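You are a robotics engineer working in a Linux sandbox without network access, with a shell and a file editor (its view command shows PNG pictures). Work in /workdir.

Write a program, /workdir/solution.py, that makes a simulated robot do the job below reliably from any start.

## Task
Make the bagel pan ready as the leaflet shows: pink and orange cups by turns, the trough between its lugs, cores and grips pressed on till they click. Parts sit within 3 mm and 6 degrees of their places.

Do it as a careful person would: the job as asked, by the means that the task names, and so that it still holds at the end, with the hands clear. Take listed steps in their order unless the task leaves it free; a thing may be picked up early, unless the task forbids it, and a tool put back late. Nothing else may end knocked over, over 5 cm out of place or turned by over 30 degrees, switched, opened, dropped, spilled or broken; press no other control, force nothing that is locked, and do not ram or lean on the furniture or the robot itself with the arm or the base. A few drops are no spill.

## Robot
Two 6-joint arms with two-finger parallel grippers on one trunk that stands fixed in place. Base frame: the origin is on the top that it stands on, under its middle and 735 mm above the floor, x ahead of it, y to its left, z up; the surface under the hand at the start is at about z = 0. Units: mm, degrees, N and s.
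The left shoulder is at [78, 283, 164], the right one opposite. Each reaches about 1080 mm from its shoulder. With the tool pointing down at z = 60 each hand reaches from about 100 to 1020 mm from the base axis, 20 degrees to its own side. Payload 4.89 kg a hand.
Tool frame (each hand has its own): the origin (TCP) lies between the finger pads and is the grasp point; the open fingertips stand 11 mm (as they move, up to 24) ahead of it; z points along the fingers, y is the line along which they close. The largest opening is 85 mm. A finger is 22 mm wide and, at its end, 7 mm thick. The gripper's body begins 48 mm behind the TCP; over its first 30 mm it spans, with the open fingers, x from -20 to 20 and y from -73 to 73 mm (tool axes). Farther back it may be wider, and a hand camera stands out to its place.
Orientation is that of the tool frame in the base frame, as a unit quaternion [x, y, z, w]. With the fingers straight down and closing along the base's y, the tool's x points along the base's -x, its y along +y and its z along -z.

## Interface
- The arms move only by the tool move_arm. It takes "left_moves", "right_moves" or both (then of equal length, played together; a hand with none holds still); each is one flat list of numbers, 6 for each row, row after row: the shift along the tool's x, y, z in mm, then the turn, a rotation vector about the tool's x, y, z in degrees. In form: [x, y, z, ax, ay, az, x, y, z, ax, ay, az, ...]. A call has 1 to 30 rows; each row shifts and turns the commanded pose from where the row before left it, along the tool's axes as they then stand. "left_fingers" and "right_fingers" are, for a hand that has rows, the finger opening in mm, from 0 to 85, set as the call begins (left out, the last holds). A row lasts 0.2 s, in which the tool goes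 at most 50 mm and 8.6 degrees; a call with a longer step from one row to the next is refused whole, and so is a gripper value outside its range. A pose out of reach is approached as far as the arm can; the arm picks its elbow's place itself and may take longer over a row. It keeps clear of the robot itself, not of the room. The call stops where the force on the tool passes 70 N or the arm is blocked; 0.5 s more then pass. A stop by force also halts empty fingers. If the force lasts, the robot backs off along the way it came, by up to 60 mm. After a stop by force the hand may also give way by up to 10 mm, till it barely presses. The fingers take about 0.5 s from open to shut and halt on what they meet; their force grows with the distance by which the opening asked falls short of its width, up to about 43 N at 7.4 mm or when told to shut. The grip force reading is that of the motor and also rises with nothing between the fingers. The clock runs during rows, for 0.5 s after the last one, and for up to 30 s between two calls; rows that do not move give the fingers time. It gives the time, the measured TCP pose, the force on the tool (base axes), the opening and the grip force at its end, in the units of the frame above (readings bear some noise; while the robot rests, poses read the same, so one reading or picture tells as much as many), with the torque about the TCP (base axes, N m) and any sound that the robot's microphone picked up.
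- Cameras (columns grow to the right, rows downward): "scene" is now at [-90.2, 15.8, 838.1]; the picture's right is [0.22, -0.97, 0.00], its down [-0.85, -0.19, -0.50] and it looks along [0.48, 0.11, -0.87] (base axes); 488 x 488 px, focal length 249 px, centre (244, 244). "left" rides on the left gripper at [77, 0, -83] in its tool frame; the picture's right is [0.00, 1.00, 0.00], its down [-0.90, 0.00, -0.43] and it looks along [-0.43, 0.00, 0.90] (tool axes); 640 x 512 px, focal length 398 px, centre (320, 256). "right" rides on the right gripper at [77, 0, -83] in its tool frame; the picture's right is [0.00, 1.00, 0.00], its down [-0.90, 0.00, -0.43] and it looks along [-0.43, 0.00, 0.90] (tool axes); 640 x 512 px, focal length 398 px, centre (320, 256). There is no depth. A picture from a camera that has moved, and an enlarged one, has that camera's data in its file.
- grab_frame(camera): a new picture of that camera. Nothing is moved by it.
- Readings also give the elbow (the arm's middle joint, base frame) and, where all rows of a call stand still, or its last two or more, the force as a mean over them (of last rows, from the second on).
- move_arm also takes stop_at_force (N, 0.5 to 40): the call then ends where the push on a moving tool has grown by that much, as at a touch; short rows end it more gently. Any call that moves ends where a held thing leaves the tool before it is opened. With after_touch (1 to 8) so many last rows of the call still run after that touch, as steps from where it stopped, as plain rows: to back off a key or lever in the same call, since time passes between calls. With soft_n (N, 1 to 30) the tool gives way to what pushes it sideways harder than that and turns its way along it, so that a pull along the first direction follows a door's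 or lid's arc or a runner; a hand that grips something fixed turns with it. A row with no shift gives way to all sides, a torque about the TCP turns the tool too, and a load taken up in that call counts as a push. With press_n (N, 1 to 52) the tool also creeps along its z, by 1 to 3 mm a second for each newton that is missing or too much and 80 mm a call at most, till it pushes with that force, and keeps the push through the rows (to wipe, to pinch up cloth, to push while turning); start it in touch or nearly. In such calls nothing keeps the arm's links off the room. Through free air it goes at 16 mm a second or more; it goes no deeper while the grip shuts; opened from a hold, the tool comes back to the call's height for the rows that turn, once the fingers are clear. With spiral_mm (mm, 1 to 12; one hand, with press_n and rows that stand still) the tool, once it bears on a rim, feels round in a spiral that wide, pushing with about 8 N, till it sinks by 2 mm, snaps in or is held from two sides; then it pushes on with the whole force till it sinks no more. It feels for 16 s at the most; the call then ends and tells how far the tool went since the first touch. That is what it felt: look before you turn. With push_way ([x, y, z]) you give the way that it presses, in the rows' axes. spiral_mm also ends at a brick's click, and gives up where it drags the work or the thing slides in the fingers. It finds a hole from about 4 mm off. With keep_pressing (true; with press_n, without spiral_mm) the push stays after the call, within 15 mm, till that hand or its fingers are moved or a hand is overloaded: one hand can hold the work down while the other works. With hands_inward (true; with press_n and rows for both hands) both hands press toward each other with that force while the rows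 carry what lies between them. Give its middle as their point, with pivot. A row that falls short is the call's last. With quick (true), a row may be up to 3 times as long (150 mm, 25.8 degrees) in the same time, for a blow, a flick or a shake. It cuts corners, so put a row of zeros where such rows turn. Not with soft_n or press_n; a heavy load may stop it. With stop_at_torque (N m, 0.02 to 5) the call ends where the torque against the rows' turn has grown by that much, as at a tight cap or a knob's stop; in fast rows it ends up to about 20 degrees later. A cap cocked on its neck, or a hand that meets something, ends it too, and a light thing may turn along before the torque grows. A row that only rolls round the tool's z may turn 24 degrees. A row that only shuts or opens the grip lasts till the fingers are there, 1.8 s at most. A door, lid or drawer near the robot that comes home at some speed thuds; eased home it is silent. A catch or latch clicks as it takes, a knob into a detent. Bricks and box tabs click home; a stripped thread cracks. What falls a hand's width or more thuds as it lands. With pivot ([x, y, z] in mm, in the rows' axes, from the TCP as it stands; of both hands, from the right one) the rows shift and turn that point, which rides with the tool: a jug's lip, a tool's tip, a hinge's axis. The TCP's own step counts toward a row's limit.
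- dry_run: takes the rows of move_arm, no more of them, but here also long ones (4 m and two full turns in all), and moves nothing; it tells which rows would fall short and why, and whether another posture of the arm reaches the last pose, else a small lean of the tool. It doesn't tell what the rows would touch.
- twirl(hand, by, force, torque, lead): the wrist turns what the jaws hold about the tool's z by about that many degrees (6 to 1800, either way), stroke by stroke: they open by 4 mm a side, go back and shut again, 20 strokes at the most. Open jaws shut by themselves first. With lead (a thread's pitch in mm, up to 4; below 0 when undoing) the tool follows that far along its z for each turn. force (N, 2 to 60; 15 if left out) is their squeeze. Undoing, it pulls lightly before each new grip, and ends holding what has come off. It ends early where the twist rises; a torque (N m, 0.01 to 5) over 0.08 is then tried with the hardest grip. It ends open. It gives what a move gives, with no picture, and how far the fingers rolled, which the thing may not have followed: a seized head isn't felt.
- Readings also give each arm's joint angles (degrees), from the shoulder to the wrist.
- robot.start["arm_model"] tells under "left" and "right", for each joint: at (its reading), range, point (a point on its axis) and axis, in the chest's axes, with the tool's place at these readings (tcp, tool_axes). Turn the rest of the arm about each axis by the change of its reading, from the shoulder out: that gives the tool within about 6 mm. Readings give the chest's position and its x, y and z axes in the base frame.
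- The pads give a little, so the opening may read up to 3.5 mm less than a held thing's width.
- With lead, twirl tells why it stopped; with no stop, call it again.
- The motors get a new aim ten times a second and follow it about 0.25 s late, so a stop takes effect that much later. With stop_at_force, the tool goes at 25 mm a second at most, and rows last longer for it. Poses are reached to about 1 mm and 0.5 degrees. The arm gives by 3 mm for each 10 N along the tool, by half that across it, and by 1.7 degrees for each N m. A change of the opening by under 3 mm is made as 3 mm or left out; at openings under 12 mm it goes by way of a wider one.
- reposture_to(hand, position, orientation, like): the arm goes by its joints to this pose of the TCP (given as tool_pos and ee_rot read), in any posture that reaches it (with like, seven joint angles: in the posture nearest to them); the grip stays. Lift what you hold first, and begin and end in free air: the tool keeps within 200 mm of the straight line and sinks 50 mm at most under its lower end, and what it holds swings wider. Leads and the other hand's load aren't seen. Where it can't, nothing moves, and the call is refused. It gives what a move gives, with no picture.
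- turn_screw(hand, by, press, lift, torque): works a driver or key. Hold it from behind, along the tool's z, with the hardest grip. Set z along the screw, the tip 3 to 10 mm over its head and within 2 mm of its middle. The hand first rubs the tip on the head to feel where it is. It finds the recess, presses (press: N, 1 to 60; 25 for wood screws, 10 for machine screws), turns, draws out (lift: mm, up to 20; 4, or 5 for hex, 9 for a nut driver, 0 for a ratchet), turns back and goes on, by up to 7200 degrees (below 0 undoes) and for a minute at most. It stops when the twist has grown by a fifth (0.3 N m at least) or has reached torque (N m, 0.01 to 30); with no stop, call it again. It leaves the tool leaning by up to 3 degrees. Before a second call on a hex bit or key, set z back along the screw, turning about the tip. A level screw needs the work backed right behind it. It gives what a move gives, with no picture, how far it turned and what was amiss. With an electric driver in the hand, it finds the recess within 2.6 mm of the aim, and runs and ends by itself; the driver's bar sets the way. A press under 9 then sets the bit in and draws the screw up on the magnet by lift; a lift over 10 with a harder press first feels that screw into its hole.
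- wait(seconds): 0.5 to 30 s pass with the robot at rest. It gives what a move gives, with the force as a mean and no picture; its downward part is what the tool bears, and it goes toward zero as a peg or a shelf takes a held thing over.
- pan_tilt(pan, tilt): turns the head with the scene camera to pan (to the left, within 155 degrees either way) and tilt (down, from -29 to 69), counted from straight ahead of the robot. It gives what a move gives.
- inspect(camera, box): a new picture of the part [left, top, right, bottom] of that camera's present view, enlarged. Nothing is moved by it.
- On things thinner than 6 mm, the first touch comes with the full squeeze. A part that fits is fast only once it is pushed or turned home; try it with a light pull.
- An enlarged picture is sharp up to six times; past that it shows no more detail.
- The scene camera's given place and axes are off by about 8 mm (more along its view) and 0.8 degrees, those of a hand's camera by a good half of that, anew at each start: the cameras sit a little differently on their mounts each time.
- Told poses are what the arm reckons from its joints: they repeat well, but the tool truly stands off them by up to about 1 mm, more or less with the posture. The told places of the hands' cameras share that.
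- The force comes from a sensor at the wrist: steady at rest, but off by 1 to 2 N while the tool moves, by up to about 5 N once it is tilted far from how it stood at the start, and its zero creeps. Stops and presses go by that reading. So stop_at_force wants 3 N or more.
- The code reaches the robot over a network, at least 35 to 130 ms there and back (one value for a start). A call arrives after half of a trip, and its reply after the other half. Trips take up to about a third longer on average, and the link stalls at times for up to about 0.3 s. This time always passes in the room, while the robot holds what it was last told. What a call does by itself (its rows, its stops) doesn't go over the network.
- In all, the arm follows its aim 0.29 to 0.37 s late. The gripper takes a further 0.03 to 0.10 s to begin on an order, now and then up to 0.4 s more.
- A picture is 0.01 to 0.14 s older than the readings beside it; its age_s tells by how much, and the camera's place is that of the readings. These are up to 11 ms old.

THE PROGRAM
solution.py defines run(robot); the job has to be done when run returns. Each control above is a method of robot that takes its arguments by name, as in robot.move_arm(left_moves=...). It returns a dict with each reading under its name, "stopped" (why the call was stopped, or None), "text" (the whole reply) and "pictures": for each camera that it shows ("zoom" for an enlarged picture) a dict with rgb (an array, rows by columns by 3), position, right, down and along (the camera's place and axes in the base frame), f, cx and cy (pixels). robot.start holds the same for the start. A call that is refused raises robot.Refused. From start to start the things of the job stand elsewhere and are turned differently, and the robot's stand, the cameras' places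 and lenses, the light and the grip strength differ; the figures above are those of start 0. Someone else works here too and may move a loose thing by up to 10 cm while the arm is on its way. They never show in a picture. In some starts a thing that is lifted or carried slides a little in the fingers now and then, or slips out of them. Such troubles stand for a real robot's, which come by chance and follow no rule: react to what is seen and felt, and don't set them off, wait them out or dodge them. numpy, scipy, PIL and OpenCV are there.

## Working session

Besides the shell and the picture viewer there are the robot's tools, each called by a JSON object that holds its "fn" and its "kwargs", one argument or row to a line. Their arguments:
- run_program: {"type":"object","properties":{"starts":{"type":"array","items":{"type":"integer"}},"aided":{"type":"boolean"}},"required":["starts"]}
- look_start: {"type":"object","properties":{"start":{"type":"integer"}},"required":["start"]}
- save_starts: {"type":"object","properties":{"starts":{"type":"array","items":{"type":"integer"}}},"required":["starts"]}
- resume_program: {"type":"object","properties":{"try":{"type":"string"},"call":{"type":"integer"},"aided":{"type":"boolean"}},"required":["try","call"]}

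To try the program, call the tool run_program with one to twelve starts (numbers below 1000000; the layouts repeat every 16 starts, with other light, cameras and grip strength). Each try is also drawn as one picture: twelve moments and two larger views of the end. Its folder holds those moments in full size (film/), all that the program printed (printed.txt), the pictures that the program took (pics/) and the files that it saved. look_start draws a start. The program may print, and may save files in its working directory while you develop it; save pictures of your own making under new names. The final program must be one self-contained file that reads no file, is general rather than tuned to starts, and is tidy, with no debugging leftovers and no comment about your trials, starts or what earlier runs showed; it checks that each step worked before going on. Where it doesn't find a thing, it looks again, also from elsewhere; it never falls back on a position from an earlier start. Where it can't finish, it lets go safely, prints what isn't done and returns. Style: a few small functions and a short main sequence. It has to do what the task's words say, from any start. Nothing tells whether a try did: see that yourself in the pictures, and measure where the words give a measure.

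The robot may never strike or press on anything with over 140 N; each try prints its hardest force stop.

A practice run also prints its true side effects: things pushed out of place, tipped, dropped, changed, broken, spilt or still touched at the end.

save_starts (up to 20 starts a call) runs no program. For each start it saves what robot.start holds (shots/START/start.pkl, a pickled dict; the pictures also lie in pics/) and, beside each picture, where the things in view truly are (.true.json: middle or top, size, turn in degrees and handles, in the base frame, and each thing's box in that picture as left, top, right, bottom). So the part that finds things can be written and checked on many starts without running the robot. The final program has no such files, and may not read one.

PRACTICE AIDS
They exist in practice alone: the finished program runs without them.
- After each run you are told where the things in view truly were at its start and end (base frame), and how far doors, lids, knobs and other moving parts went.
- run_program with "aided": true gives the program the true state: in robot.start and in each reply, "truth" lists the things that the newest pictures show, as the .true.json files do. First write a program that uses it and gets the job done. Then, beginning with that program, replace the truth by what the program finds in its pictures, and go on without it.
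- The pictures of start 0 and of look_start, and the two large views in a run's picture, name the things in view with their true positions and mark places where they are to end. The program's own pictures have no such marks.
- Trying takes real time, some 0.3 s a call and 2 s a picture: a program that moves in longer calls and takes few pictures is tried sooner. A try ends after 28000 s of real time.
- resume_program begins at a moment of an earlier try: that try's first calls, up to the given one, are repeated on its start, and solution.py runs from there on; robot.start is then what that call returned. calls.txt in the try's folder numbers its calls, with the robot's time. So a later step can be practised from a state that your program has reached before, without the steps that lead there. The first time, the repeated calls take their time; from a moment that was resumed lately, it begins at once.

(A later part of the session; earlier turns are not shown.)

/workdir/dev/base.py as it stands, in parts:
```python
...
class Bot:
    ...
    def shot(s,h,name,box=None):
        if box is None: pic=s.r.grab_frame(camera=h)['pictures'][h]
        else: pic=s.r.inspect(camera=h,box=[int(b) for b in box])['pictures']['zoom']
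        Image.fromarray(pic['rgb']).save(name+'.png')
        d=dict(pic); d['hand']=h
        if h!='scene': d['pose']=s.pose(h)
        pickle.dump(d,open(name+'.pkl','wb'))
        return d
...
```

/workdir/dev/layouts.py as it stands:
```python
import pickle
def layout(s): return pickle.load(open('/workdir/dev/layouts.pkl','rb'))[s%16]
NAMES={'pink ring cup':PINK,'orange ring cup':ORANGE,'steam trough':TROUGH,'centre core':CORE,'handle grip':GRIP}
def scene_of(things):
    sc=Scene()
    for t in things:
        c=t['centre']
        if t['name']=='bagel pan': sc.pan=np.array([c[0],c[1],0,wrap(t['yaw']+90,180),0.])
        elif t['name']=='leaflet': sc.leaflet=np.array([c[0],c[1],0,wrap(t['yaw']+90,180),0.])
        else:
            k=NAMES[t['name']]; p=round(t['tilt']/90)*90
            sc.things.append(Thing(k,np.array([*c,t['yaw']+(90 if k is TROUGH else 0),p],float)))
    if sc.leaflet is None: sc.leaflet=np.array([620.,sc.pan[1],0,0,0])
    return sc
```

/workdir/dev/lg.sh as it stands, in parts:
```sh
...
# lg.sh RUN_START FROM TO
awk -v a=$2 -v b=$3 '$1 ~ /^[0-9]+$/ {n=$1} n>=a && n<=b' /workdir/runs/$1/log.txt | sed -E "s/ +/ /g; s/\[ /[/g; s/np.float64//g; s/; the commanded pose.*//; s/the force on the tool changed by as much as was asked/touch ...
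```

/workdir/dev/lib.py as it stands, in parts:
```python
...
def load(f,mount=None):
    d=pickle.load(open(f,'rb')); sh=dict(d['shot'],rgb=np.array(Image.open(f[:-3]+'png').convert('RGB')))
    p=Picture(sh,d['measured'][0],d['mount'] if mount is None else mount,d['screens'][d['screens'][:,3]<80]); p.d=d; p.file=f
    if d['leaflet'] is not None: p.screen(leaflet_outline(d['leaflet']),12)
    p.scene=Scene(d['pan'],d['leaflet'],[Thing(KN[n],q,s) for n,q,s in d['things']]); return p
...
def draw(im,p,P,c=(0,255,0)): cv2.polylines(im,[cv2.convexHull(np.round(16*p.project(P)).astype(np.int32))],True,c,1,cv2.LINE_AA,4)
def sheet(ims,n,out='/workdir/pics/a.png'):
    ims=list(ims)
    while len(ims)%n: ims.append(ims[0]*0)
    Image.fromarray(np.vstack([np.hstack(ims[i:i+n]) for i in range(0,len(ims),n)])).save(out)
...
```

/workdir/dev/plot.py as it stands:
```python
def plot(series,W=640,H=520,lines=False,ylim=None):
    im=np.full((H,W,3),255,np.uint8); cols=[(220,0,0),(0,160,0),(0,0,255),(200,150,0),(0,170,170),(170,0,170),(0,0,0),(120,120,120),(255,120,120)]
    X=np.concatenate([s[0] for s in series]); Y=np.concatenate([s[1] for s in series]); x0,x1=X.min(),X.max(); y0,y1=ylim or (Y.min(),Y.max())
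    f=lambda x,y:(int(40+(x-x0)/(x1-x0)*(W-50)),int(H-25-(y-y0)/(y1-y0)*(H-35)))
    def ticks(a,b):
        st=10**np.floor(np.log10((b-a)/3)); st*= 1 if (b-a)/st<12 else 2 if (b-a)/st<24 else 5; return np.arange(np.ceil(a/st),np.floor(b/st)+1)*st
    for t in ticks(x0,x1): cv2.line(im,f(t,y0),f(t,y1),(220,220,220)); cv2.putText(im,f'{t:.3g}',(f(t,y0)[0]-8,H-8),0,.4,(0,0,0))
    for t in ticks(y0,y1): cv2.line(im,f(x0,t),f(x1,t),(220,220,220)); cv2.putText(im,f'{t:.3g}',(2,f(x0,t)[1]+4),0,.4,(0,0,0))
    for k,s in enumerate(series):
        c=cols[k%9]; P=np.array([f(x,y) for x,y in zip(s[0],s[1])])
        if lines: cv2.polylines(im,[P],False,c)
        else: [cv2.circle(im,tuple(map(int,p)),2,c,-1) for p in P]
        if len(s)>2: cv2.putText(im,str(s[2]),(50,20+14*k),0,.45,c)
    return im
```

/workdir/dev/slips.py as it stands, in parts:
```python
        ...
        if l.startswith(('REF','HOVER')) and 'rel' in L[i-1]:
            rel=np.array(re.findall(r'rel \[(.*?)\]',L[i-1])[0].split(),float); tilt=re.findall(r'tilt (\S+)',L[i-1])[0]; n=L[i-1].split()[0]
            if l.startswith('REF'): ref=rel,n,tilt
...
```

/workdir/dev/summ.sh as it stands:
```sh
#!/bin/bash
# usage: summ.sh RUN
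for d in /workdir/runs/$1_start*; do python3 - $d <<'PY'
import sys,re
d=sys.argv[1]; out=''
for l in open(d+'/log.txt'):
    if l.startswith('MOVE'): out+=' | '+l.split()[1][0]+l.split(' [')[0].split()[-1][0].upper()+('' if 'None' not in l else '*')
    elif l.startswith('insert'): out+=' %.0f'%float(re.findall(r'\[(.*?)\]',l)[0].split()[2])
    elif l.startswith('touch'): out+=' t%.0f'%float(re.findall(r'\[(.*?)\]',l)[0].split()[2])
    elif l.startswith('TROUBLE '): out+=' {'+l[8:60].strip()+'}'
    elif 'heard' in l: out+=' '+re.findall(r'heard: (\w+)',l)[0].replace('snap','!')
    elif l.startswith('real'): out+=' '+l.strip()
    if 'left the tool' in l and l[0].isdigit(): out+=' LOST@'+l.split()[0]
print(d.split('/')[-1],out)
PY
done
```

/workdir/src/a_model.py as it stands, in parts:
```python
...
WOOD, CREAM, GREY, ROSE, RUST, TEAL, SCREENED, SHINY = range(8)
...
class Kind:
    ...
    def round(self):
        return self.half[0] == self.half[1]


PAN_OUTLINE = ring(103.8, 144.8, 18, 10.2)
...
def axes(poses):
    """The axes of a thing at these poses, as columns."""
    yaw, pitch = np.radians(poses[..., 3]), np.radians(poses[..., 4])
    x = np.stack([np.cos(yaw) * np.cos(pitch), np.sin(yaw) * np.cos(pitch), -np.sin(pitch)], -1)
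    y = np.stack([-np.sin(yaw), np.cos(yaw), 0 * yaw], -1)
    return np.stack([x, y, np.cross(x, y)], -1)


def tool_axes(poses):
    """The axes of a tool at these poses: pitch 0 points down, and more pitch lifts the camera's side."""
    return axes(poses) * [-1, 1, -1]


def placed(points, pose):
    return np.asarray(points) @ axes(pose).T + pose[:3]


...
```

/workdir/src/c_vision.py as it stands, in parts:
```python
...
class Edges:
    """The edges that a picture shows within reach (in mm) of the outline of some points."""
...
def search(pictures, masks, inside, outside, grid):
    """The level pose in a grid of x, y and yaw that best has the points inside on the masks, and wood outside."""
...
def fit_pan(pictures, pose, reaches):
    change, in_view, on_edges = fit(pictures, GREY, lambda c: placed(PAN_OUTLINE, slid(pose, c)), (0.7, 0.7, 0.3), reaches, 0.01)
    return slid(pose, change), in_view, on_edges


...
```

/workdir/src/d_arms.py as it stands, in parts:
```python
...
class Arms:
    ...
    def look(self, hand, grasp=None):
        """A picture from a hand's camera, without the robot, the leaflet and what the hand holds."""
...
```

```bash
cd /workdir && dev/summ.sh 023; dev/summ.sh 022
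```

```text
023_start12  | tR {the trough is not where it was} | tR 0 | pL 18 | pL 18 | pL 24 23 23 24 24 23 22 25 {the pink cup does not go onto its seat} | pL 18 | oL 17 | oL 17 | oL 17 | cR 2 ! | cR 1 ! | cR 2 ! | cR 1 ! | cR* | cR* | cR 1 ! | cR* | cR* | cL 1 ! | gR 1 ! | gL 1 ! real 1230 cpu 37
023_start13  | tR 0 | pL 18 | pL 18 | pL 18 | oL 18 | oL 17 | oL 17 | cR {the fingers did not get hold of the core} | cR 1 ! | cR 1 ! | cR 2 ! | cR 1 ! | cR 1 ! | cR* | cR 2 ! | gR 2 ! | gR 2 ! real 888 cpu 30
023_start14  | tR 6 0 | pL 17 | pL 17 | pL 17 | oL 18 | oL 17 | oL 18 | cR 1 ! | cR 2 ! | cR 1 ! | cR 2 ! | cR 1 ! | cR 1 ! | gR 1 ! | gR* | gR* | gR 1 ! real 919 cpu 29
023_start15  | tR 0 | pL 17 | pL 18 | pL 18 | oL 17 | oL 17 | oL 18 | cR 1 ! | cR 1 ! | cR 1 ! | cR 1 ! | cR* | cR {the arm fell short} {no pink cup is where a hand can take it} {no pink cup is where a hand can take it} {no pink cup is where a hand can take it} {no pink cup is where a hand can take it} real 1524 cpu 686
023_start36  | tR 7 0 | pL 18 | pL 18 | pL 17 | oL 17 | oL 17 | oL 18 | cR 2 ! | cR 1 ! | cR 1 ! | cR 1 ! | cR 1 ! | cR* {the core is not where it was} | cL* | cR 2 ! | gR 1 ! | gR 1 ! real 918 cpu 33
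023_start37  | tR 6 -0 | pL 17 | pL 17 | pL 17 | oL {the fingers did not get hold of the orange cup} | oL 17 | oL 17 | oL {the orange cup is not where it was} | oL 17 | cR 1 ! | cR 1 ! | cR 12 1 ! | cR 14 13 16 3 ! | cR {the fingers did not get hold of the core} | cR* | cR 1 ! | cR 1 ! | gR 4 ! | gR 1 ! real 984 cpu 33
023_start40  | tR 7 0 | pL 17 | pL 17 | pL 17 | oL {the orange cup is not where it was} | oL 17 | oL 17 | oL 18 | cR 1 ! | cR 2 ! | cR 2 ! | cR 1 ! | cR 2 ! | cL* | cR 2 ! | gR 1 ! | gR* | gR* | gR 1 ! real 1070 cpu 37
023_start43  | tR 7 6 7 6 7 7 6 6 {the trough does not go onto its seat} | tR 0 | pL 17 | pL 18 | pL 18 | oL 18 | oL 18 | oL 18 | cR 1 ! | cR 1 ! | cR 1 ! | cR 1 ! | cR* | cR* | cR* | cR 1 ! {stopped in row 10 (right hand): the arm was blocked} {stopped in row 12 (right hand): the arm was blocked} {no core is where a hand can take it} {no core is where a hand can take it} real 968 cpu 32
022_start10  | tR 7 7 7 -0 | pL t17 9 | pL t17 8 | pL t18 4 | oL t17 12 12 | oL {the orange cup has to be taken another way} | oL t18 8 | oL t17 12 11 | cR 1 ! | cR 1 ! | cR 1 ! | cR 1 ! | cR 2 ! | cR* | cR 1 ! | gR 1 ! | gR 1 ! real 882 cpu 27
022_start11  | tR -0 | pL t17 10 12 | pL t18 10 9 | pL t18 12 10 | oL t18 10 12 | oL t18 9 | oL t17 12 12 | cR 1 ! | cR 1 ! | cR 0 ! | cR 1 ! | cR* | cR* | cR* | cR 1 ! {no core is where a hand can take it} {no core is where a hand can take it} {no core is where a hand can take it} {no core is where a hand can take it} {no core is where a hand can take it} real 2638 cpu 152
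022_start9  | tR 0 | pL t17 8 | pL t17 11 10 | pL t18 13 12 | oL t17 10 9 | oL t18 7 | oL t17 14 13 | cR 2 ! | cR 2 ! | cR 2 ! | cR 2 ! | cR* | cR 16 17 17 19 16 16 16 18 {the core does not go onto its seat} | cR 17 17 17 17 17 18 19 18 {the core does not go onto its seat} | cR 17 17 17 19 17 17 19 18 {the core does not go onto its seat} | cR 18 17 17 18 17 17 17 17 {the core does not go onto its seat} | cR 17 17 16 17 17 18 16 17 {the core does not go onto its seat} real 1805 cpu 38
```

```bash
cd /workdir && grep -n "MOVE\|^insert\|TROUBLE" runs/023_start43/log.txt | head -14 | cut -c1-200; awk '/MOVE trough/{f=1} f{print} /MOVE pink/{exit}' runs/023_start43/log.txt | sed -E "s/ +/ /g; s/\[ /[/g" | grep -v "^[0-9]* t[0-9]" | cut -c1-200
```

```text
34:MOVE trough right [ 297.79 -353.12   12.     -5.91    0.  ] [ 298.31 -348.15   32.75   84.09   20.  ] -> [199.37 -45.79  16.     0.29   0.  ] [199.35 -40.79  36.75  90.29  20.  ] (0, 0, 4.0, 0) 51
45:insert trough (0, 0) [ 0.83 -0.12  7.4   0.06 -0.13]
51:insert trough (0, 0) [-0.41  0.38  6.3   0.02 -0.21]
57:insert trough (0, 1.3) [-0.3   0.03  6.6   0.07  0.04]
63:insert trough (0, -1.3) [ 0.29  0.11  6.4   0.   -0.13]
69:insert trough (1.3, 0) [ 0.29 -0.25  6.9   0.06  0.28]
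75:insert trough (-1.3, 0) [ 0.22  0.12  7.   -0.02  0.2 ]
81:insert trough (0, 2.6) [ 0.01 -0.11  6.2   0.14 -0.37]
87:insert trough (0, -2.6) [-0.23  0.88  6.3   0.07 -0.13]
89:TROUBLE0 the trough does not go onto its seat
98:TROUBLE the trough does not go onto its seat
102:MOVE trough right [ 345.15 -400.27   12.    -75.1     0.  ] [ 345.15 -400.27   33.63   14.9     0.  ] -> [199.84 -45.47  16.     0.23   0.  ] [199.84 -45.47  37.63  90.23   0.  ] (0, 0, 4.0, 0) 22
113:insert trough (0, 0) [ 0.   -0.13  0.1   0.09  0.24]
124:MOVE pink cup left [365.09 113.16  12.     2.03   0.  ] [365.09 113.16  30.11   0.     0.  ] -> [259.66 -45.48  16.     0.     0.  ] [259.66 -45.48  34.11  -2.03   0.  ] (60, 0, 4.0, 0) 0
MOVE trough right [297.79 -353.12 12. -5.91 0. ] [298.31 -348.15 32.75 84.09 20. ] -> [199.37 -45.79 16. 0.29 0. ] [199.35 -40.79 36.75 90.29 20. ] (0, 0, 4.0, 0) 51
49 look right [298.18 -348.22 86.98 84.04 20.07] steam trough [298.0, -355.0, 12.0] yaw -96.0 tilt 0 rel [-19.96 -0.67 73.11]
57 look right [199.48 -40.49 86.79 90.27 19.96] steam trough [200.0, -45.0, 66.0] yaw -89.0 tilt 0 rel [-2.43 -0.26 21.45]
insert trough (0, 0) [0.83 -0.12 7.4 0.06 -0.13]
63 look right [199.63 -37.79 86.64 90.2 19.96] steam trough [199.0, -42.0, 66.0] yaw -89.0 tilt 0 rel [-3.02 0.3 20.71]
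insert trough (0, 0) [-0.41 0.38 6.3 0.02 -0.21]
69 look right [199.56 -37.44 86.67 90.23 20.16] steam trough [199.0, -42.0, 66.0] yaw -90.0 tilt 0 rel [-2.45 0.33 21.08]
insert trough (0, 1.3) [-0.3 0.03 6.6 0.07 0.04]
75 look right [199.87 -37.5 86.7 90.16 19.96] steam trough [200.0, -42.0, 66.0] yaw -90.0 tilt 0 rel [-2.52 0.44 21.1 ]
insert trough (0, -1.3) [0.29 0.11 6.4 0. -0.13]
81 look right [199.95 -37.69 86.85 90.21 20.01] steam trough [200.0, -43.0, 66.0] yaw -90.0 tilt 1 rel [-2.48 0.43 21.66]
insert trough (1.3, 0) [0.29 -0.25 6.9 0.06 0.28]
87 look right [200.04 -37.89 86.79 90.19 20.04] steam trough [200.0, -43.0, 66.0] yaw -90.0 tilt 0 rel [-2.72 -0.05 21.37]
insert trough (-1.3, 0) [0.22 0.12 7. -0.02 0.2 ]
93 look right [199.51 -38. 86.7 90.21 19.91] steam trough [199.0, -43.0, 66.0] yaw -90.0 tilt 1 rel [-2.46 0.17 21.11]
insert trough (0, 2.6) [0.01 -0.11 6.2 0.14 -0.37]
99 look right [199.89 -37.6 86.82 89.98 20.13] steam trough [200.0, -42.0, 66.0] yaw -90.0 tilt 0 rel [-3.06 0.07 21.38]
insert trough (0, -2.6) [-0.23 0.88 6.3 0.07 -0.13]
TROUBLE0 the trough does not go onto its seat
111 look right [349.54 -398.57 86.67 15.05 19.86] steam trough [345.0, -400.0, 12.0] yaw -165.0 tilt 0 rel [-20.31 -0.06 71.87]
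TROUBLE the trough does not go onto its seat
114 look right [269.92 -43.05 180. 0.03 25.02] bagel pan [200.0, -46.0, 20.0] yaw -90.0 tilt 0 rel [-3.65 -2.93 175.15]
MOVE trough right [345.15 -400.27 12. -75.1 0. ] [345.15 -400.27 33.63 14.9 0. ] -> [199.84 -45.47 16. 0.23 0. ] [199.84 -45.47 37.63 90.23 0. ] (0, 0, 4.0, 0) 22
117 look right [344.99 -400.34 87.83 14.78 0.08] steam trough [345.0, -400.0, 12.0] yaw -165.0 tilt 0 rel [-0.85 0.65 76.3 ]
125 look right [199.53 -45.74 88.11 90.28 0.07] steam trough [199.0, -46.0, 65.0] yaw -90.0 tilt 0 rel [0.01 -0.23 22.2 ]
insert trough (0, 0) [0. -0.13 0.1 0.09 0.24]
131 look right [199.35 -46.22 88.56 90.32 0.22] bagel pan [200.0, -46.0, 20.0] yaw -90.0 tilt 0 rel [-1.39 -0.91 68.6 ]
seated trough [-0.28 0.53 0. 0.39 0. ] 0.8 0.0
134 look right [269.32 -46.73 179.88 -0.01 24.99] bagel pan [200.0, -46.0, 20.0] yaw -90.0 tilt 0 rel [-4.69 0.82 174.08]
seated trough [0.01 -0.42 0. -0.14 0. ] 0.97 0.0
MOVE pink cup left [365.09 113.16 12. 2.03 0. ] [365.09 113.16 30.11 0. 0. ] -> [259.66 -45.48 16. 0. 0. ] [259.66 -45.48 34.11 -2.03 0. ] (60, 0, 4.0, 0) 0
```

```bash
cd /workdir && awk '/MOVE pink/{n++} n>=3{print} /MOVE orange/{exit}' runs/023_start12/log.txt | sed -E "s/ +/ /g; s/\[ /[/g" | cut -c1-190 | head -60
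```

```text
MOVE pink cup left [121.55 305.96 12. -0.17 0. ] [123.07 300.3 27.98 -75. 40. ] -> [152.42 168.82 16. 45. 0. ] [157.5 165.9 31.98 -29.83 40. ] (-60, 88, 4.0, 0) 58
114 look left [122.84 300.42 81.72 -74.94 40. ] pink ring cup [122.0, 306.0, 12.0] yaw -87.0 tilt 0 rel [-40.45 0.69 56.27]
115 t165.8 left n2 {} [122.4, 300.6, 81.1] F [1.1, -0.9, 0.9] w 74.0 0.0
116 t169.0 left n12 {'stop_at_force': 7} [123.4, 299.7, 27.6] F [1.2, -1.2, 1.3] w 74.0 0.1
117 t171.2 left n3 {'left_fingers': 0.0} [123.6, 298.3, 29.9] F [-0.1, -3.2, 9.1] w 42.9 29.6
118 t172.6 left n3 {'left_fingers': 0.0} [123.6, 298.4, 29.9] F [0.0, -3.3, 9.5] w 42.9 29.9
119 t174.2 left n4 {} [123.1, 299.6, 83.5] F [0.8, -0.9, -0.1] w 42.9 29.1
121 t176.7 left n8 {} [158.8, 164.6, 83.9] F [0.6, 0.3, 0.6] w 42.9 29.9
122 look left [158.93 164.92 83.9 -29.78 39.94] pink ring cup [156.0, 166.0, 67.0] yaw -44.0 tilt 27 rel [-8.41 -0.16 14.99]
123 t178.6 left n4 {} [158.8, 164.8, 58.7] F [0.9, -0.5, 0.8] w 42.9 29.7
124 t179.8 left n21 {'stop_at_force': 3} [159.0, 164.8, 57.6] F [0.4, 0.1, 1.8] w 42.9 29.1 stopped in row 3 (left hand): the force on the tool changed by as much as was asked; the commanded
insert pink cup (0, 0) [0.01 -0.25 23.7 0.12 -0.07]
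125 t181.3 left n3 {} [158.9, 164.7, 84.3] F [0.7, -0.3, 0.3] w 42.9 29.1
127 t182.6 left n2 {} [158.9, 164.7, 84.3] F [1.0, -0.4, -0.2] w 42.9 29.4
128 look left [158.96 164.95 84.02 -29.78 39.94] pink ring cup [156.0, 166.0, 67.0] yaw -44.0 tilt 27 rel [-8.64 -0.3 15.32]
129 t184.5 left n4 {} [158.5, 165.2, 58.9] F [1.1, -0.4, 1.4] w 42.9 29.5
130 t185.8 left n21 {'stop_at_force': 3} [158.7, 165.0, 57.3] F [0.8, -0.2, 1.8] w 42.9 29.0 stopped in row 3 (left hand): the force on the tool changed by as much as was asked; the commande
insert pink cup (0, 0) [-0.29 -0.05 23.4 -0.28 0.2 ]
131 t187.2 left n3 {} [158.7, 165.0, 84.0] F [0.9, 0.2, -0.1] w 42.9 29.3
133 t188.5 left n2 {} [158.8, 165.0, 83.9] F [1.2, -0.1, 0.0] w 42.9 30.0
134 look left [158.93 165.04 83.9 -29.75 40.04] pink ring cup [156.0, 167.0, 67.0] yaw -44.0 tilt 27 rel [-8.28 0.38 15.12]
135 t190.4 left n4 {} [158.6, 165.7, 59.0] F [1.2, 0.1, 1.0] w 42.9 29.4
136 t191.8 left n21 {'stop_at_force': 3} [158.9, 165.7, 56.9] F [0.5, 0.4, 1.9] w 42.9 29.2 stopped in row 4 (left hand): the force on the tool changed by as much as was asked; the commanded
insert pink cup (0, 1.3) [0.83 -0.27 23. 0.27 -0.14]
137 t193.2 left n3 {} [158.8, 165.8, 84.2] F [0.7, -0.3, -0.4] w 42.9 29.4
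139 t194.5 left n2 {} [158.8, 165.7, 84.1] F [1.2, -0.2, -0.1] w 42.9 29.7
140 look left [158.93 165.25 83.96 -29.91 40.06] pink ring cup [156.0, 168.0, 67.0] yaw -44.0 tilt 27 rel [-8.31 0.6 15.37]
141 t196.5 left n4 {} [158.9, 164.1, 59.1] F [0.4, -0.3, 0.7] w 42.9 29.1
142 t197.8 left n21 {'stop_at_force': 3} [159.2, 163.8, 57.5] F [0.9, -0.1, 1.5] w 42.9 30.1 stopped in row 4 (left hand): the force on the tool changed by as much as was asked; the commande
insert pink cup (0, -1.3) [-0.7 -0.33 23.6 -0.28 0.2 ]
143 t199.2 left n3 {} [159.0, 164.1, 84.1] F [0.6, 0.0, 0.1] w 42.9 29.4
145 t200.4 left n2 {} [159.0, 165.1, 84.1] F [0.9, -0.3, 0.1] w 42.9 29.4
146 look left [158.99 165.07 83.96 -29.81 39.95] pink ring cup [156.0, 167.0, 67.0] yaw -44.0 tilt 27 rel [-8.23 0.1 15.4 ]
147 t202.4 left n4 {} [159.8, 166.0, 58.5] F [0.8, -0.5, 0.8] w 42.9 29.4
148 t203.6 left n21 {'stop_at_force': 3} [159.9, 165.9, 57.7] F [0.7, -0.3, 1.8] w 42.9 29.5 stopped in row 3 (left hand): the force on the tool changed by as much as was asked; the commande
insert pink cup (1.3, 0) [-0. -0.07 23.8 0.05 -0.11]
149 t205.0 left n3 {} [160.1, 166.1, 84.0] F [0.7, -0.3, -0.1] w 42.9 28.9
151 t206.3 left n2 {} [159.0, 164.8, 83.9] F [1.0, 0.1, 0.2] w 42.9 29.2
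152 look left [158.99 164.98 83.9 -29.82 39.96] pink ring cup [156.0, 166.0, 67.0] yaw -44.0 tilt 27 rel [-8.38 -0.5 15.02]
153 t208.2 left n4 {} [157.8, 164.3, 59.1] F [0.9, -0.3, 0.9] w 42.9 29.3
154 t209.5 left n21 {'stop_at_force': 3} [158.3, 164.4, 57.3] F [0.5, 0.1, 1.5] w 42.9 29.6 stopped in row 3 (left hand): the force on the tool changed by as much as was asked; the commanded
insert pink cup (-1.3, 0) [0.23 0.27 23.4 0.03 -0.12]
155 t210.9 left n3 {} [158.6, 164.3, 83.8] F [1.2, -0.7, 0.2] w 42.9 29.3
157 t212.3 left n2 {} [158.8, 164.3, 83.8] F [1.3, -1.0, 0.1] w 42.9 28.9
158 look left [158.93 164.83 83.87 -29.82 40.04] pink ring cup [156.0, 166.0, 67.0] yaw -44.0 tilt 27 rel [-8.32 0.13 14.96]
159 t214.3 left n4 {} [157.0, 166.6, 58.8] F [1.0, -0.2, 1.1] w 42.9 29.1
160 t215.8 left n21 {'stop_at_force': 3} [157.1, 166.5, 56.2] F [1.2, -0.3, 1.9] w 42.9 29.4 stopped in row 5 (left hand): the force on the tool changed by as much as was asked; the commande
insert pink cup (0, 2.6) [-0.05 -0.39 22.3 0.04 0.13]
161 t217.2 left n3 {} [157.2, 166.6, 83.6] F [1.1, -0.5, -0.3] w 42.9 29.3
163 t218.4 left n2 {} [159.1, 165.7, 83.5] F [0.5, -0.6, 0.2] w 42.9 29.3
164 look left [159.02 165.25 83.78 -29.81 39.95] pink ring cup [156.0, 167.0, 67.0] yaw -44.0 tilt 27 rel [-8.01 -0.46 14.81]
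165 t220.4 left n4 {} [161.1, 163.6, 58.9] F [1.5, -0.1, 1.0] w 42.9 29.3
166 t221.5 left n21 {'stop_at_force': 3} [161.1, 163.6, 58.7] F [1.1, 0.1, 1.7] w 42.9 29.4 stopped in row 3 (left hand): the force on the tool changed by as much as was asked; the commanded
insert pink cup (0, -2.6) [0.28 0.39 24.8 0.1 -0.18]
167 t222.9 left n3 {} [161.5, 163.2, 84.1] F [1.2, -0.4, -0.1] w 42.9 29.8
TROUBLE0 the pink cup does not go onto its seat
168 t224.1 left n2 {} [161.5, 163.2, 84.1] F [1.2, -0.5, -0.1] w 42.9 29.4
170 t226.6 left n8 {} [321.8, 317.3, 84.1] F [1.0, -1.8, 0.5] w 42.9 29.1
171 t228.3 left n5 {} [322.0, 317.0, 49.1] F [1.3, -1.1, 1.1] w 42.9 29.8
172 t230.3 left n10 {'stop_at_force': 4} [322.6, 317.0, 37.4] F [1.4, -1.5, 1.7] w 42.9 29.5 stopped in row 7 (left hand): the force on the tool changed by as much as was asked; the commande
```

```bash
cd /workdir && cat > dev/t4.py <<'E'
exec(open('/workdir/dev/lib.py').read())
import re
def log(*a): pass
for run in sorted(glob.glob('runs/023_start*')):
    L=open(run+'/log.txt').read().split('\n'); last=None; out=[]
    for i,l in enumerate(L):
        m=re.match(r'(\d+) look',l)
        if m: last=int(m.group(1))
        if l.startswith('insert'):
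            kind=l.split()[1]
            d=pickle.load(open(f'{run}/p{last:03d}.pkl','rb'))
            nxt=min(int(f.split('/p')[-1][:-4]) for f in glob.glob(run+'/p[0-9]*.pkl') if int(f.split('/p')[-1][:-4])>last)
            d2=pickle.load(open(f'{run}/p{nxt:03d}.pkl','rb'))
            tp=[t for t in d['truth'] if t['name']=='bagel pan']
            if not tp: continue
            tp=tp[0]; c=np.array(tp['centre'][:2],float); A=axes(d['pan'])[:2,:2]
            z=float(re.findall(r'\[(.*?)\]',l)[0].split()[2])
            e0=(d['pan'][:2]-c)@A; e1=(d2['pan'][:2]-c)@A
            out.append(f"{kind[0]} p{last} yaw{d['poses'][d['hand']][3]-d['pan'][3]:.0f}/{d['poses'][d['hand']][4]:.0f} z{z:.0f} prior {e0[0]:.1f},{e0[1]:.1f} post {e1[0]:.1f},{e1[1]:.1f} dyaw {d2['pan'][3]-d['pan'][3]:.2f}")
    print(run); print('\n'.join('   '+o for o in out if o[0]=='t' or abs(float(o.split('post ')[1].split(',')[0]))>1.2 or abs(float(o.split('post ')[1].split(',')[1].split()[0]))>1.2))
E
python3 dev/t4.py
```

```text
runs/023_start12
   t p66 yaw-90/-0 z0 prior 0.5,-0.3 post 0.4,-0.3 dyaw 0.01
runs/023_start13
   t p57 yaw90/-0 z0 prior 0.1,-0.8 post -1.3,-1.6 dyaw -0.05
   c p237 yaw-13/10 z2 prior -1.3,-0.6 post -1.3,-1.3 dyaw 0.01
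   c p255 yaw37/0 z1 prior -1.1,-1.3 post -1.1,-1.3 dyaw 0.00
   c p307 yaw36/-0 z2 prior -1.1,-0.9 post -1.3,-1.0 dyaw 0.03
   g p328 yaw180/-10 z2 prior -1.4,-0.5 post -1.4,-0.5 dyaw 0.00
runs/023_start14
   t p57 yaw90/0 z6 prior -0.7,1.1 post 0.3,1.6 dyaw -0.11
   t p63 yaw90/0 z0 prior 0.3,1.6 post 0.2,1.6 dyaw 0.00
   p p102 yaw18/0 z17 prior 0.4,0.7 post -1.5,0.3 dyaw -0.02
   p p119 yaw19/-0 z17 prior -1.5,0.3 post -1.3,1.5 dyaw 0.04
   o p156 yaw-26/0 z17 prior -1.4,0.4 post -1.4,0.4 dyaw 0.00
   o p173 yaw34/20 z18 prior -1.6,1.8 post -1.0,1.7 dyaw 0.03
runs/023_start15
   t p57 yaw90/0 z0 prior -0.9,0.2 post -0.4,0.2 dyaw -0.01
   p p113 yaw-27/-0 z18 prior -1.1,-0.3 post -1.3,0.7 dyaw -0.11
   c p243 yaw-2/-0 z1 prior -0.9,0.2 post -1.5,0.1 dyaw 0.05
runs/023_start36
   t p60 yaw-11/25 z7 prior 0.6,-0.6 post -0.4,0.1 dyaw 0.08
   t p68 yaw-90/0 z0 prior -0.4,0.1 post -1.0,0.2 dyaw -0.01
runs/023_start37
   t p57 yaw-90/0 z6 prior -0.3,0.8 post -0.0,0.8 dyaw -0.04
   t p63 yaw-90/-0 z-0 prior -0.0,0.8 post 0.0,0.8 dyaw -0.04
runs/023_start40
   t p69 yaw-90/-0 z7 prior -0.3,-0.5 post -0.4,-0.5 dyaw 0.04
   t p75 yaw-90/0 z0 prior -0.4,-0.5 post -0.3,-0.5 dyaw 0.02
runs/023_start43
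   t p57 yaw90/20 z7 prior -0.6,0.2 post -0.2,3.1 dyaw -0.11
   t p63 yaw90/20 z6 prior -0.2,3.1 post -0.3,3.2 dyaw 0.02
   t p69 yaw90/20 z7 prior -0.3,3.2 post -0.4,3.3 dyaw -0.06
   t p75 yaw90/20 z6 prior -0.4,3.3 post -0.2,3.3 dyaw 0.06
   t p81 yaw90/20 z7 prior -0.2,3.3 post 0.0,3.2 dyaw -0.04
   t p87 yaw90/20 z7 prior 0.0,3.2 post -0.3,3.0 dyaw 0.01
   t p93 yaw90/20 z6 prior -0.3,3.0 post -0.2,3.2 dyaw -0.07
   t p99 yaw90/20 z6 prior -0.2,3.2 post -0.2,2.9 dyaw 0.06
   t p125 yaw90/0 z0 prior -0.2,0.5 post -0.5,0.5 dyaw 0.01
   c p377 yaw0/10 z1 prior 0.3,-1.1 post 0.2,-1.3 dyaw 0.18
```

```bash
cd /workdir && cat dev/v15.py; cat > dev/v16.py <<'E'
exec(open('/workdir/dev/lib.py').read())
def log(*a): pass
ims=[]
for f in sys.argv[1:]:
    p=load(f); sc=p.scene
    pose,iv,oe=fit_pan([p],sc.pan,(5,2,1.5)); print(f,pose-sc.pan,iv,oe)
    im=p.shot['rgb'].copy()
    e=Edges(p,GREY,placed(PAN_OUTLINE,pose),1.5)
    draw(im,p,placed(PAN_OUTLINE,sc.pan),(0,255,0)); draw(im,p,placed(PAN_OUTLINE,pose),(255,0,0))
    for q in e.places: cv2.circle(im,tuple(np.round(q).astype(int)),2,(255,255,0),-1)
    ims.append(im)
sheet(ims,2)
E
python3 dev/v16.py runs/023_start43/p057.pkl runs/023_start14/p057.pkl runs/023_start13/p057.pkl runs/023_start37/p057.pkl
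```

```text
exec(open('/workdir/dev/lib.py').read())
ims=[]
for f in sys.argv[1:]:
    p=load(f); im=show(p,.2); draw(im,p,placed(PAN_OUTLINE,p.scene.pan),(255,255,0)); old=p.scene.pan.copy()
    r=fit_pan([p],p.scene.pan,(5,2,1.5)); ok=track_pan(p.scene,p); draw(im,p,placed(PAN_OUTLINE,p.scene.pan)); print(f,old,r,ok,p.scene.pan); ims.append(im)
sheet(ims,min(3,len(ims)))
runs/023_start43/p057.pkl [ 0.41  2.92  0.   -0.11  0.  ] 0.36524822695035464 0.6920751933458272
runs/023_start14/p057.pkl [ 4.88  5.47  0.   -0.11  0.  ] 0.34375 0.9651271800571195
runs/023_start13/p057.pkl [ 1.19  4.02  0.   -0.06  0.  ] 0.3375 0.9190229645717929
runs/023_start37/p057.pkl [ 0.31  0.02  0.   -0.04  0.  ] 0.3541666666666667 0.8218436982820227
```

View /workdir/pics/a.png

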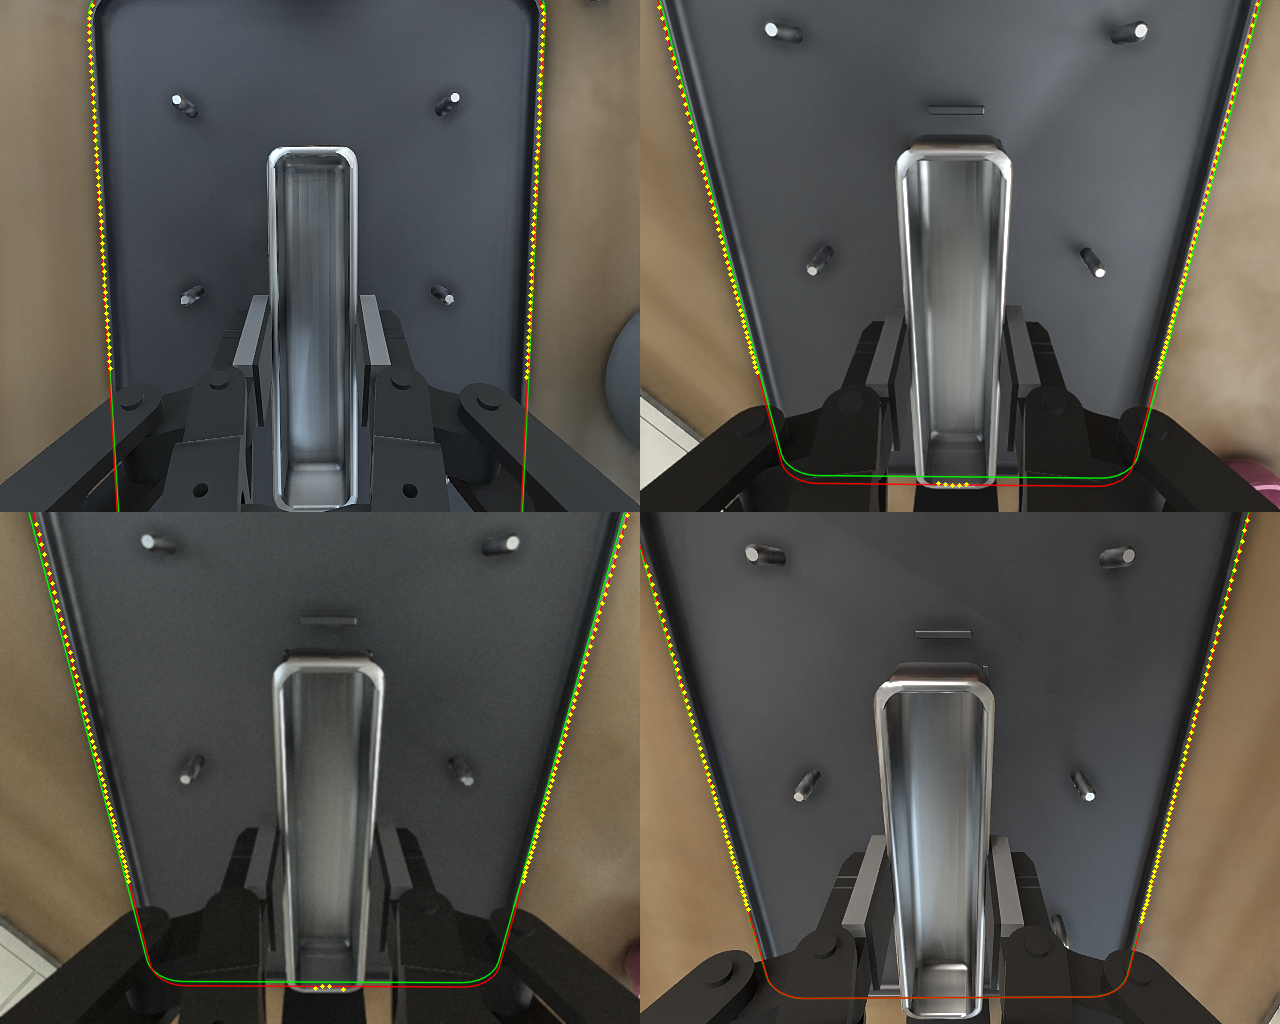

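```bash
cd /workdir && f(){ grep -n "TROUBLE " runs/$1/log.txt | cut -d: -f1 | while read n; do echo "--- $1 line $n"; sed -n "$((n-$2)),$((n+1))p" runs/$1/log.txt | sed -E "s/ +/ /g; s/\[ /[/g; s/; the commanded pose.*//; s/the force on the tool changed by as much as was asked/touch/" | cut -c1-175; done; }; f 023_start13 9; f 023_start36 9; f 023_start37 9
```

```text
--- 023_start13 line 188
180 t246.9 right n10 {'right_fingers': 30.0} [349.3, -114.6, 93.5] F [-0.2, -0.5, 0.7] w 29.9 0.0
MOVE core right [350.22 -114.12 17. -15.91 0. ] [350.22 -114.12 40.14 -0. 0. ] -> [421.43 140.29 25.3 -15. 0. ] [421.43 140.29 48.44 0.91 0. ] (60, 88, 8.3, 0) 15
181 look right [349.94 -114.27 93.95 0. 0.1 ] centre core [352.0, -115.0, 17.0] yaw -71.0 tilt 0 rel [-3.16 0.06 76.48]
182 t248.6 right n2 {} [350.3, -114.4, 93.7] F [-0.2, -0.6, 0.4] w 29.9 0.1
183 t251.7 right n12 {'stop_at_force': 7} [350.3, -114.5, 39.6] F [0.1, 0.3, 0.5] w 29.9 0.1
184 t253.2 right n3 {'right_fingers': 0.0} [350.3, -114.6, 39.6] F [0.1, 0.2, 0.5] w 0.0 33.8
185 t254.7 right n3 {'right_fingers': 26.0} [350.4, -114.6, 39.5] F [0.1, 0.2, 0.3] w 26.0 0.0
186 t256.3 right n4 {} [349.9, -114.8, 94.4] F [0.1, 0.3, -0.7] w 26.0 0.0
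187 t258.0 right n3 {'right_fingers': 85.0} [349.8, -114.8, 94.3] F [0.1, 0.1, -0.6] w 84.8 0.0
TROUBLE the fingers did not get hold of the core
189 t261.1 right n7 {'right_fingers': 85.0} [389.5, 103.8, 180.9] F [0.7, -0.4, 1.2] w 84.8 0.0
--- 023_start36 line 282
insert core (0, 0) [0.13 0.68 1.4 0.28 -0.13]
276 t375.9 right n9 {'stop_at_force': 22} [264.7, 52.7, 49.3] F [-0.3, -1.0, -0.3] w 18.5 25.0 heard: snap stopped in row 9 (right hand): touch
277 t377.3 right n3 {'right_fingers': 26.0} [264.8, 52.8, 49.2] F [0.1, -0.6, -1.0] w 26.0 0.1
278 t378.7 right n4 {} [264.9, 52.9, 94.8] F [-0.2, -0.4, -1.4] w 26.0 0.2
279 t380.4 right n3 {'right_fingers': 85.0} [264.9, 52.9, 94.7] F [-0.2, -0.4, -1.3] w 85.1 0.0
280 look right [264.76 52.76 94.87 0.94 9.98] centre core [263.0, 53.0, 26.0] yaw -103.0 tilt 0 rel [-10.04 -0.11 67.99]
282 t385.6 right n19 {'right_fingers': 30.0} [443.5, -615.1, 82.0] F [-1.9, -0.6, 0.6] w 29.9 0.0
MOVE core right [441.71 -603.09 9.5 269.5 90. ] [441.6 -615.19 26.94 -90.5 50. ] -> [445. -500. 17. -90. 0.] [445. -482.56 29.1 -90. -40. ] None 19
283 look right [443.5 -615.1 82. -90.59 49.87] handle grip [488.0, -280.0, 13.0] yaw -63.0 tilt 0 rel [163.68 41.39 300.88]
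TROUBLE the core is not where it was
285 t389.7 right n15 {'right_fingers': 85.0} [367.4, -370.4, 299.4] F [0.3, -0.3, -0.7] w 85.1 0.0
--- 023_start37 line 131
131 t177.2 left n11 {'left_fingers': 74.0} [452.9, 291.9, 84.1] F [0.6, -0.3, 0.9] w 74.5 0.1
MOVE orange cup left [453.34 291.71 12. -1.19 0. ] [453.34 291.71 30.11 0. 0. ] -> [342.87 -127.36 16. 30. 0. ] [342.87 -127.36 34.11 31.19 0. ] (60, -88, 4.0, 0) 4
132 look left [453.21 291.77 84.11 -0. 0.03] orange ring cup [453.0, 291.0, 12.0] yaw -71.0 tilt 0 rel [-0.24 -1.04 72.1 ]
133 t178.6 left n2 {} [452.9, 291.7, 84.1] F [0.7, 0.1, 0.6] w 74.5 0.1
134 t181.6 left n12 {'stop_at_force': 7} [453.3, 291.6, 30.3] F [1.2, -0.1, 0.6] w 74.5 0.0
135 t183.7 left n3 {'left_fingers': 0.0} [453.3, 291.6, 30.2] F [1.2, -0.1, 0.5] w 0.0 18.2
136 t185.5 left n3 {'left_fingers': 70.0} [453.3, 291.6, 30.2] F [1.5, -0.2, 0.7] w 69.9 0.0
137 t187.0 left n4 {} [453.0, 291.4, 84.3] F [0.1, -0.1, 0.0] w 69.9 0.0
138 t188.4 left n3 {'left_fingers': 85.0} [453.0, 291.4, 84.4] F [0.3, 0.1, 0.1] w 84.7 0.1
TROUBLE the fingers did not get hold of the orange cup
140 t191.4 left n11 {'left_fingers': 85.0} [346.0, -44.4, 180.5] F [1.2, 0.2, -0.1] w 84.7 0.0
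--- 023_start37 line 178
insert orange cup (0, 0) [0.19 -0.08 17.1 0.18 -0.09]
173 t236.0 left n3 {'left_fingers': 70.0} [334.6, 50.8, 54.7] F [1.0, 0.1, 0.2] w 69.9 0.1
174 t237.3 left n3 {} [334.8, 51.7, 87.7] F [0.7, 0.2, -0.3] w 69.9 0.1
175 t238.8 left n3 {'left_fingers': 85.0} [334.8, 51.6, 87.6] F [0.7, -0.1, -0.4] w 85.1 0.1
176 look left [334.66 51. 87.63 29.52 19.89] orange ring cup [330.0, 48.0, 16.0] yaw -85.0 tilt 0 rel [-18.73 -0.26 69.37]
seated orange cup [0.16 0.36 0. -0.28 0. ] 0.99 0.0
178 t241.8 left n8 {'left_fingers': 74.0} [453.4, 291.9, 83.5] F [0.2, 0.2, 0.0] w 73.9 0.0
MOVE orange cup left [452.91 291.96 12. -1.19 0. ] [452.91 291.96 30.11 30. 0. ] -> [216.58 -48.51 16. 0. 0. ] [216.58 -48.51 34.11 31.19 0. ] (-60, 0, 4.0, 0) 3
179 look left [453.06 291.94 83.93 29.9 -0.02] orange ring cup [383.0, 311.0, 12.0] yaw -69.0 tilt 0 rel [51.79 51.74 71.23]
TROUBLE the orange cup is not where it was
181 t245.2 left n11 {'left_fingers': 85.0} [346.2, -43.9, 180.7] F [0.9, 0.9, -0.6] w 85.1 0.1
--- 023_start37 line 319
300 look right [231.75 -137.7 92.29 -0.25 30.02] centre core [225.0, -137.0, 26.0] yaw -76.0 tilt 0 rel [-27.67 1.31 60.7 ]
302 t411.9 right n7 {'right_fingers': 30.0} [167.3, -363.3, 90.6] F [0.8, 2.4, 1.0] w 29.6 0.1
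MOVE core right [154.09 -370.94 17. -3.25 0. ] [167.72 -363.08 36.6 30. 40. ] -> [217.84 -49.34 25.3 -15. 0. ] [232.78 -44.41 44.9 18.25 40. ] (-60, 0, 8.3, 0) 78
303 look right [167.59 -363.15 90.6 29.99 39.98] centre core [154.0, -371.0, 17.0] yaw -74.0 tilt 0 rel [-35.46 -0.07 66.3 ]
304 t413.3 right n2 {} [167.5, -363.3, 90.6] F [1.1, 2.0, 0.7] w 29.6 0.2
305 t414.4 right n12 {'stop_at_force': 7} [167.9, -363.4, 87.2] F [1.2, 1.9, 1.3] w 29.6 0.1 right hand out of reach, approached as far as the arm can: row 2 (row 2: the arm w
306 t415.6 right n3 {'right_fingers': 26.0} [167.9, -363.4, 87.2] F [1.2, 2.1, 1.6] w 25.6 0.0
307 t416.7 right n2 {} [167.8, -363.3, 90.2] F [1.1, 1.8, 0.4] w 25.6 0.0
308 t418.4 right n3 {'right_fingers': 85.0} [167.8, -363.3, 90.2] F [1.1, 1.8, 0.6] w 84.7 0.1
TROUBLE the fingers did not get hold of the core
310 t421.3 right n11 {'right_fingers': 85.0} [345.2, -44.3, 180.1] F [0.6, 0.0, 0.2] w 84.7 0.1
```

```bash
cd /workdir && cat > dev/t5.py <<'E'
# in-hand position (truth) of the held thing at each line-up look, against what the grasp assumed
exec(open('/workdir/dev/lib.py').read())
import re
def vec(s): return np.array([float(x) for x in s.replace(',',' ').split()])
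for run in sorted(sum((glob.glob(f'runs/{a}_start*') for a in sys.argv[1:]),[])):
    L=open(run+'/log.txt').read().split('\n'); out=[]; exp=None; look=None
    for l in L:
        if l.startswith('MOVE'):
            v=[vec(x) for x in re.findall(r'\[(.*?)\]',l)]; exp=(v[0][:3]-v[1][:3])@tool_axes(v[1]); first=True; pit=v[1][4]
        if re.match(r'\d+ look',l) and 'rel' in l: look=l
        if l.startswith('insert') and look:
            rel=vec(re.findall(r'\[(.*?)\]',look)[-1]); tilt=re.search(r'tilt (\S+)',look).group(1); d=rel-exp
            z=vec(re.findall(r'\[(.*?)\]',l)[0])[2]
            if np.abs(d).max()>1.9 or tilt not in ('0','1','2'): out.append(f"{l.split()[1][0]}@{look.split()[0]} p{pit:.0f} d={d.round(1).tolist()} tilt{tilt} z{z:.0f}")
    print(run); print('\n'.join('    '+o for o in out))
E
python3 dev/t5.py 023 022 021 020 019 2>&1 | head -90
```

```text
runs/019_start2

runs/019_start3
    p@134 p20 d=[0.3, 0.5, 2.2] tilt0 z0
    o@170 p0 d=[1.6, -0.3, 2.5] tilt0 z16
    o@170 p0 d=[1.6, -0.3, 2.5] tilt0 z-2
    o@189 p20 d=[0.5, 0.6, 2.6] tilt0 z-0
    o@207 p40 d=[-2.5, -0.0, -1.8] tilt25 z23
    o@207 p40 d=[-2.5, -0.0, -1.8] tilt25 z23
    o@214 p40 d=[-2.1, 0.0, -1.1] tilt20 z22
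    o@214 p40 d=[-2.1, 0.0, -1.1] tilt20 z21
    o@221 p40 d=[-0.9, -0.1, -0.5] tilt18 z21
    o@221 p40 d=[-0.9, -0.1, -0.5] tilt18 z20
    o@228 p40 d=[-1.0, 0.2, -0.4] tilt15 z20
    o@228 p40 d=[-1.0, 0.2, -0.4] tilt15 z19
    o@235 p40 d=[0.7, 1.2, -1.1] tilt11 z18
    o@235 p40 d=[0.7, 1.2, -1.1] tilt11 z18
    o@242 p40 d=[2.6, 1.5, -1.3] tilt9 z8
    o@242 p40 d=[2.6, 1.5, -1.3] tilt9 z-4
runs/019_start4

runs/019_start5
    t@58 p0 d=[1.1, -0.1, 2.0] tilt0 z2
    p@99 p10 d=[0.5, 0.5, 2.4] tilt0 z0
    o@136 p0 d=[1.4, -0.4, 2.7] tilt0 z16
    o@136 p0 d=[1.4, -0.4, 2.7] tilt0 z-0
    o@173 p20 d=[0.2, 0.8, 3.4] tilt0 z-0
runs/019_start8
    p@115 p0 d=[1.6, 0.1, 2.3] tilt0 z0
    p@133 p20 d=[0.2, -0.1, 2.7] tilt0 z-0
    p@194 p0 d=[1.0, 0.2, 2.2] tilt0 z-0
    o@212 p0 d=[0.1, -0.1, 2.2] tilt0 z-0
    o@230 p0 d=[1.5, 0.0, 2.8] tilt0 z-0
    o@248 p30 d=[0.9, 0.3, 2.3] tilt0 z-0
runs/019_start9

runs/020_start8

runs/021_start8
    p@133 p0 d=[1.9, 0.2, 3.3] tilt0 z17
    p@133 p0 d=[1.9, 0.2, 3.3] tilt0 z17
    p@140 p0 d=[1.5, 0.2, 2.7] tilt0 z18
    p@140 p0 d=[1.5, 0.2, 2.7] tilt0 z18
    p@147 p0 d=[1.8, -0.0, 2.9] tilt0 z18
    p@147 p0 d=[1.8, -0.0, 2.9] tilt0 z18
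    p@154 p0 d=[2.0, -0.5, 3.1] tilt0 z18
    p@154 p0 d=[2.0, -0.5, 3.1] tilt0 z18
    p@161 p0 d=[1.3, 0.1, 2.8] tilt1 z17
    p@161 p0 d=[1.3, 0.1, 2.8] tilt1 z17
    p@168 p0 d=[1.9, 0.4, 3.0] tilt0 z18
    p@168 p0 d=[1.9, 0.4, 3.0] tilt0 z18
    p@175 p0 d=[1.4, -0.3, 2.8] tilt0 z17
    p@175 p0 d=[1.4, -0.3, 2.8] tilt0 z17
    p@182 p0 d=[1.5, -0.1, 3.3] tilt0 z20
    p@182 p0 d=[1.5, -0.1, 3.3] tilt0 z20
    p@269 p0 d=[2.0, 0.4, 3.1] tilt0 z18
    p@269 p0 d=[2.0, 0.4, 3.1] tilt0 z18
    p@276 p0 d=[1.4, -0.8, 2.8] tilt0 z18
    p@276 p0 d=[1.4, -0.8, 2.8] tilt0 z17
    p@283 p0 d=[1.2, -0.5, 3.6] tilt0 z18
    p@283 p0 d=[1.2, -0.5, 3.6] tilt0 z18
    p@290 p0 d=[0.9, -0.6, 3.3] tilt0 z20
    p@290 p0 d=[0.9, -0.6, 3.3] tilt0 z20
    p@297 p0 d=[2.0, 0.4, 2.9] tilt0 z18
    p@297 p0 d=[2.0, 0.4, 2.9] tilt0 z18
    p@304 p0 d=[1.5, -0.1, 2.5] tilt1 z18
    p@304 p0 d=[1.5, -0.1, 2.5] tilt1 z18
    p@311 p0 d=[1.6, -0.4, 3.2] tilt0 z18
    p@311 p0 d=[1.6, -0.4, 3.2] tilt0 z18
    p@318 p0 d=[1.9, -0.2, 2.4] tilt0 z20
    p@318 p0 d=[1.9, -0.2, 2.4] tilt0 z20
    p@432 p0 d=[1.1, -0.5, 3.3] tilt0 z17
    p@432 p0 d=[1.1, -0.5, 3.3] tilt0 z18
    p@439 p0 d=[1.0, 0.1, 3.3] tilt0 z17
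    p@439 p0 d=[1.0, 0.1, 3.3] tilt0 z17
    p@446 p0 d=[0.9, 0.0, 2.8] tilt1 z17
    p@446 p0 d=[0.9, 0.0, 2.8] tilt1 z17
    p@453 p0 d=[0.6, 0.2, 3.3] tilt0 z18
    p@453 p0 d=[0.6, 0.2, 3.3] tilt0 z18
    p@460 p0 d=[1.4, 0.2, 2.8] tilt0 z17
    p@460 p0 d=[1.4, 0.2, 2.8] tilt0 z17
    p@467 p0 d=[0.8, -0.3, 3.1] tilt0 z18
    p@467 p0 d=[0.8, -0.3, 3.1] tilt0 z18
    p@474 p0 d=[0.5, -0.4, 3.7] tilt0 z20
    p@474 p0 d=[0.5, -0.4, 3.7] tilt0 z20
    p@481 p0 d=[0.9, -0.5, 3.7] tilt1 z20
    p@481 p0 d=[0.9, -0.5, 3.7] tilt1 z20
    p@564 p0 d=[1.6, -0.2, 3.3] tilt0 z17
    p@564 p0 d=[1.6, -0.2, 3.3] tilt0 z17
    p@571 p0 d=[1.9, -0.4, 3.4] tilt0 z18
```

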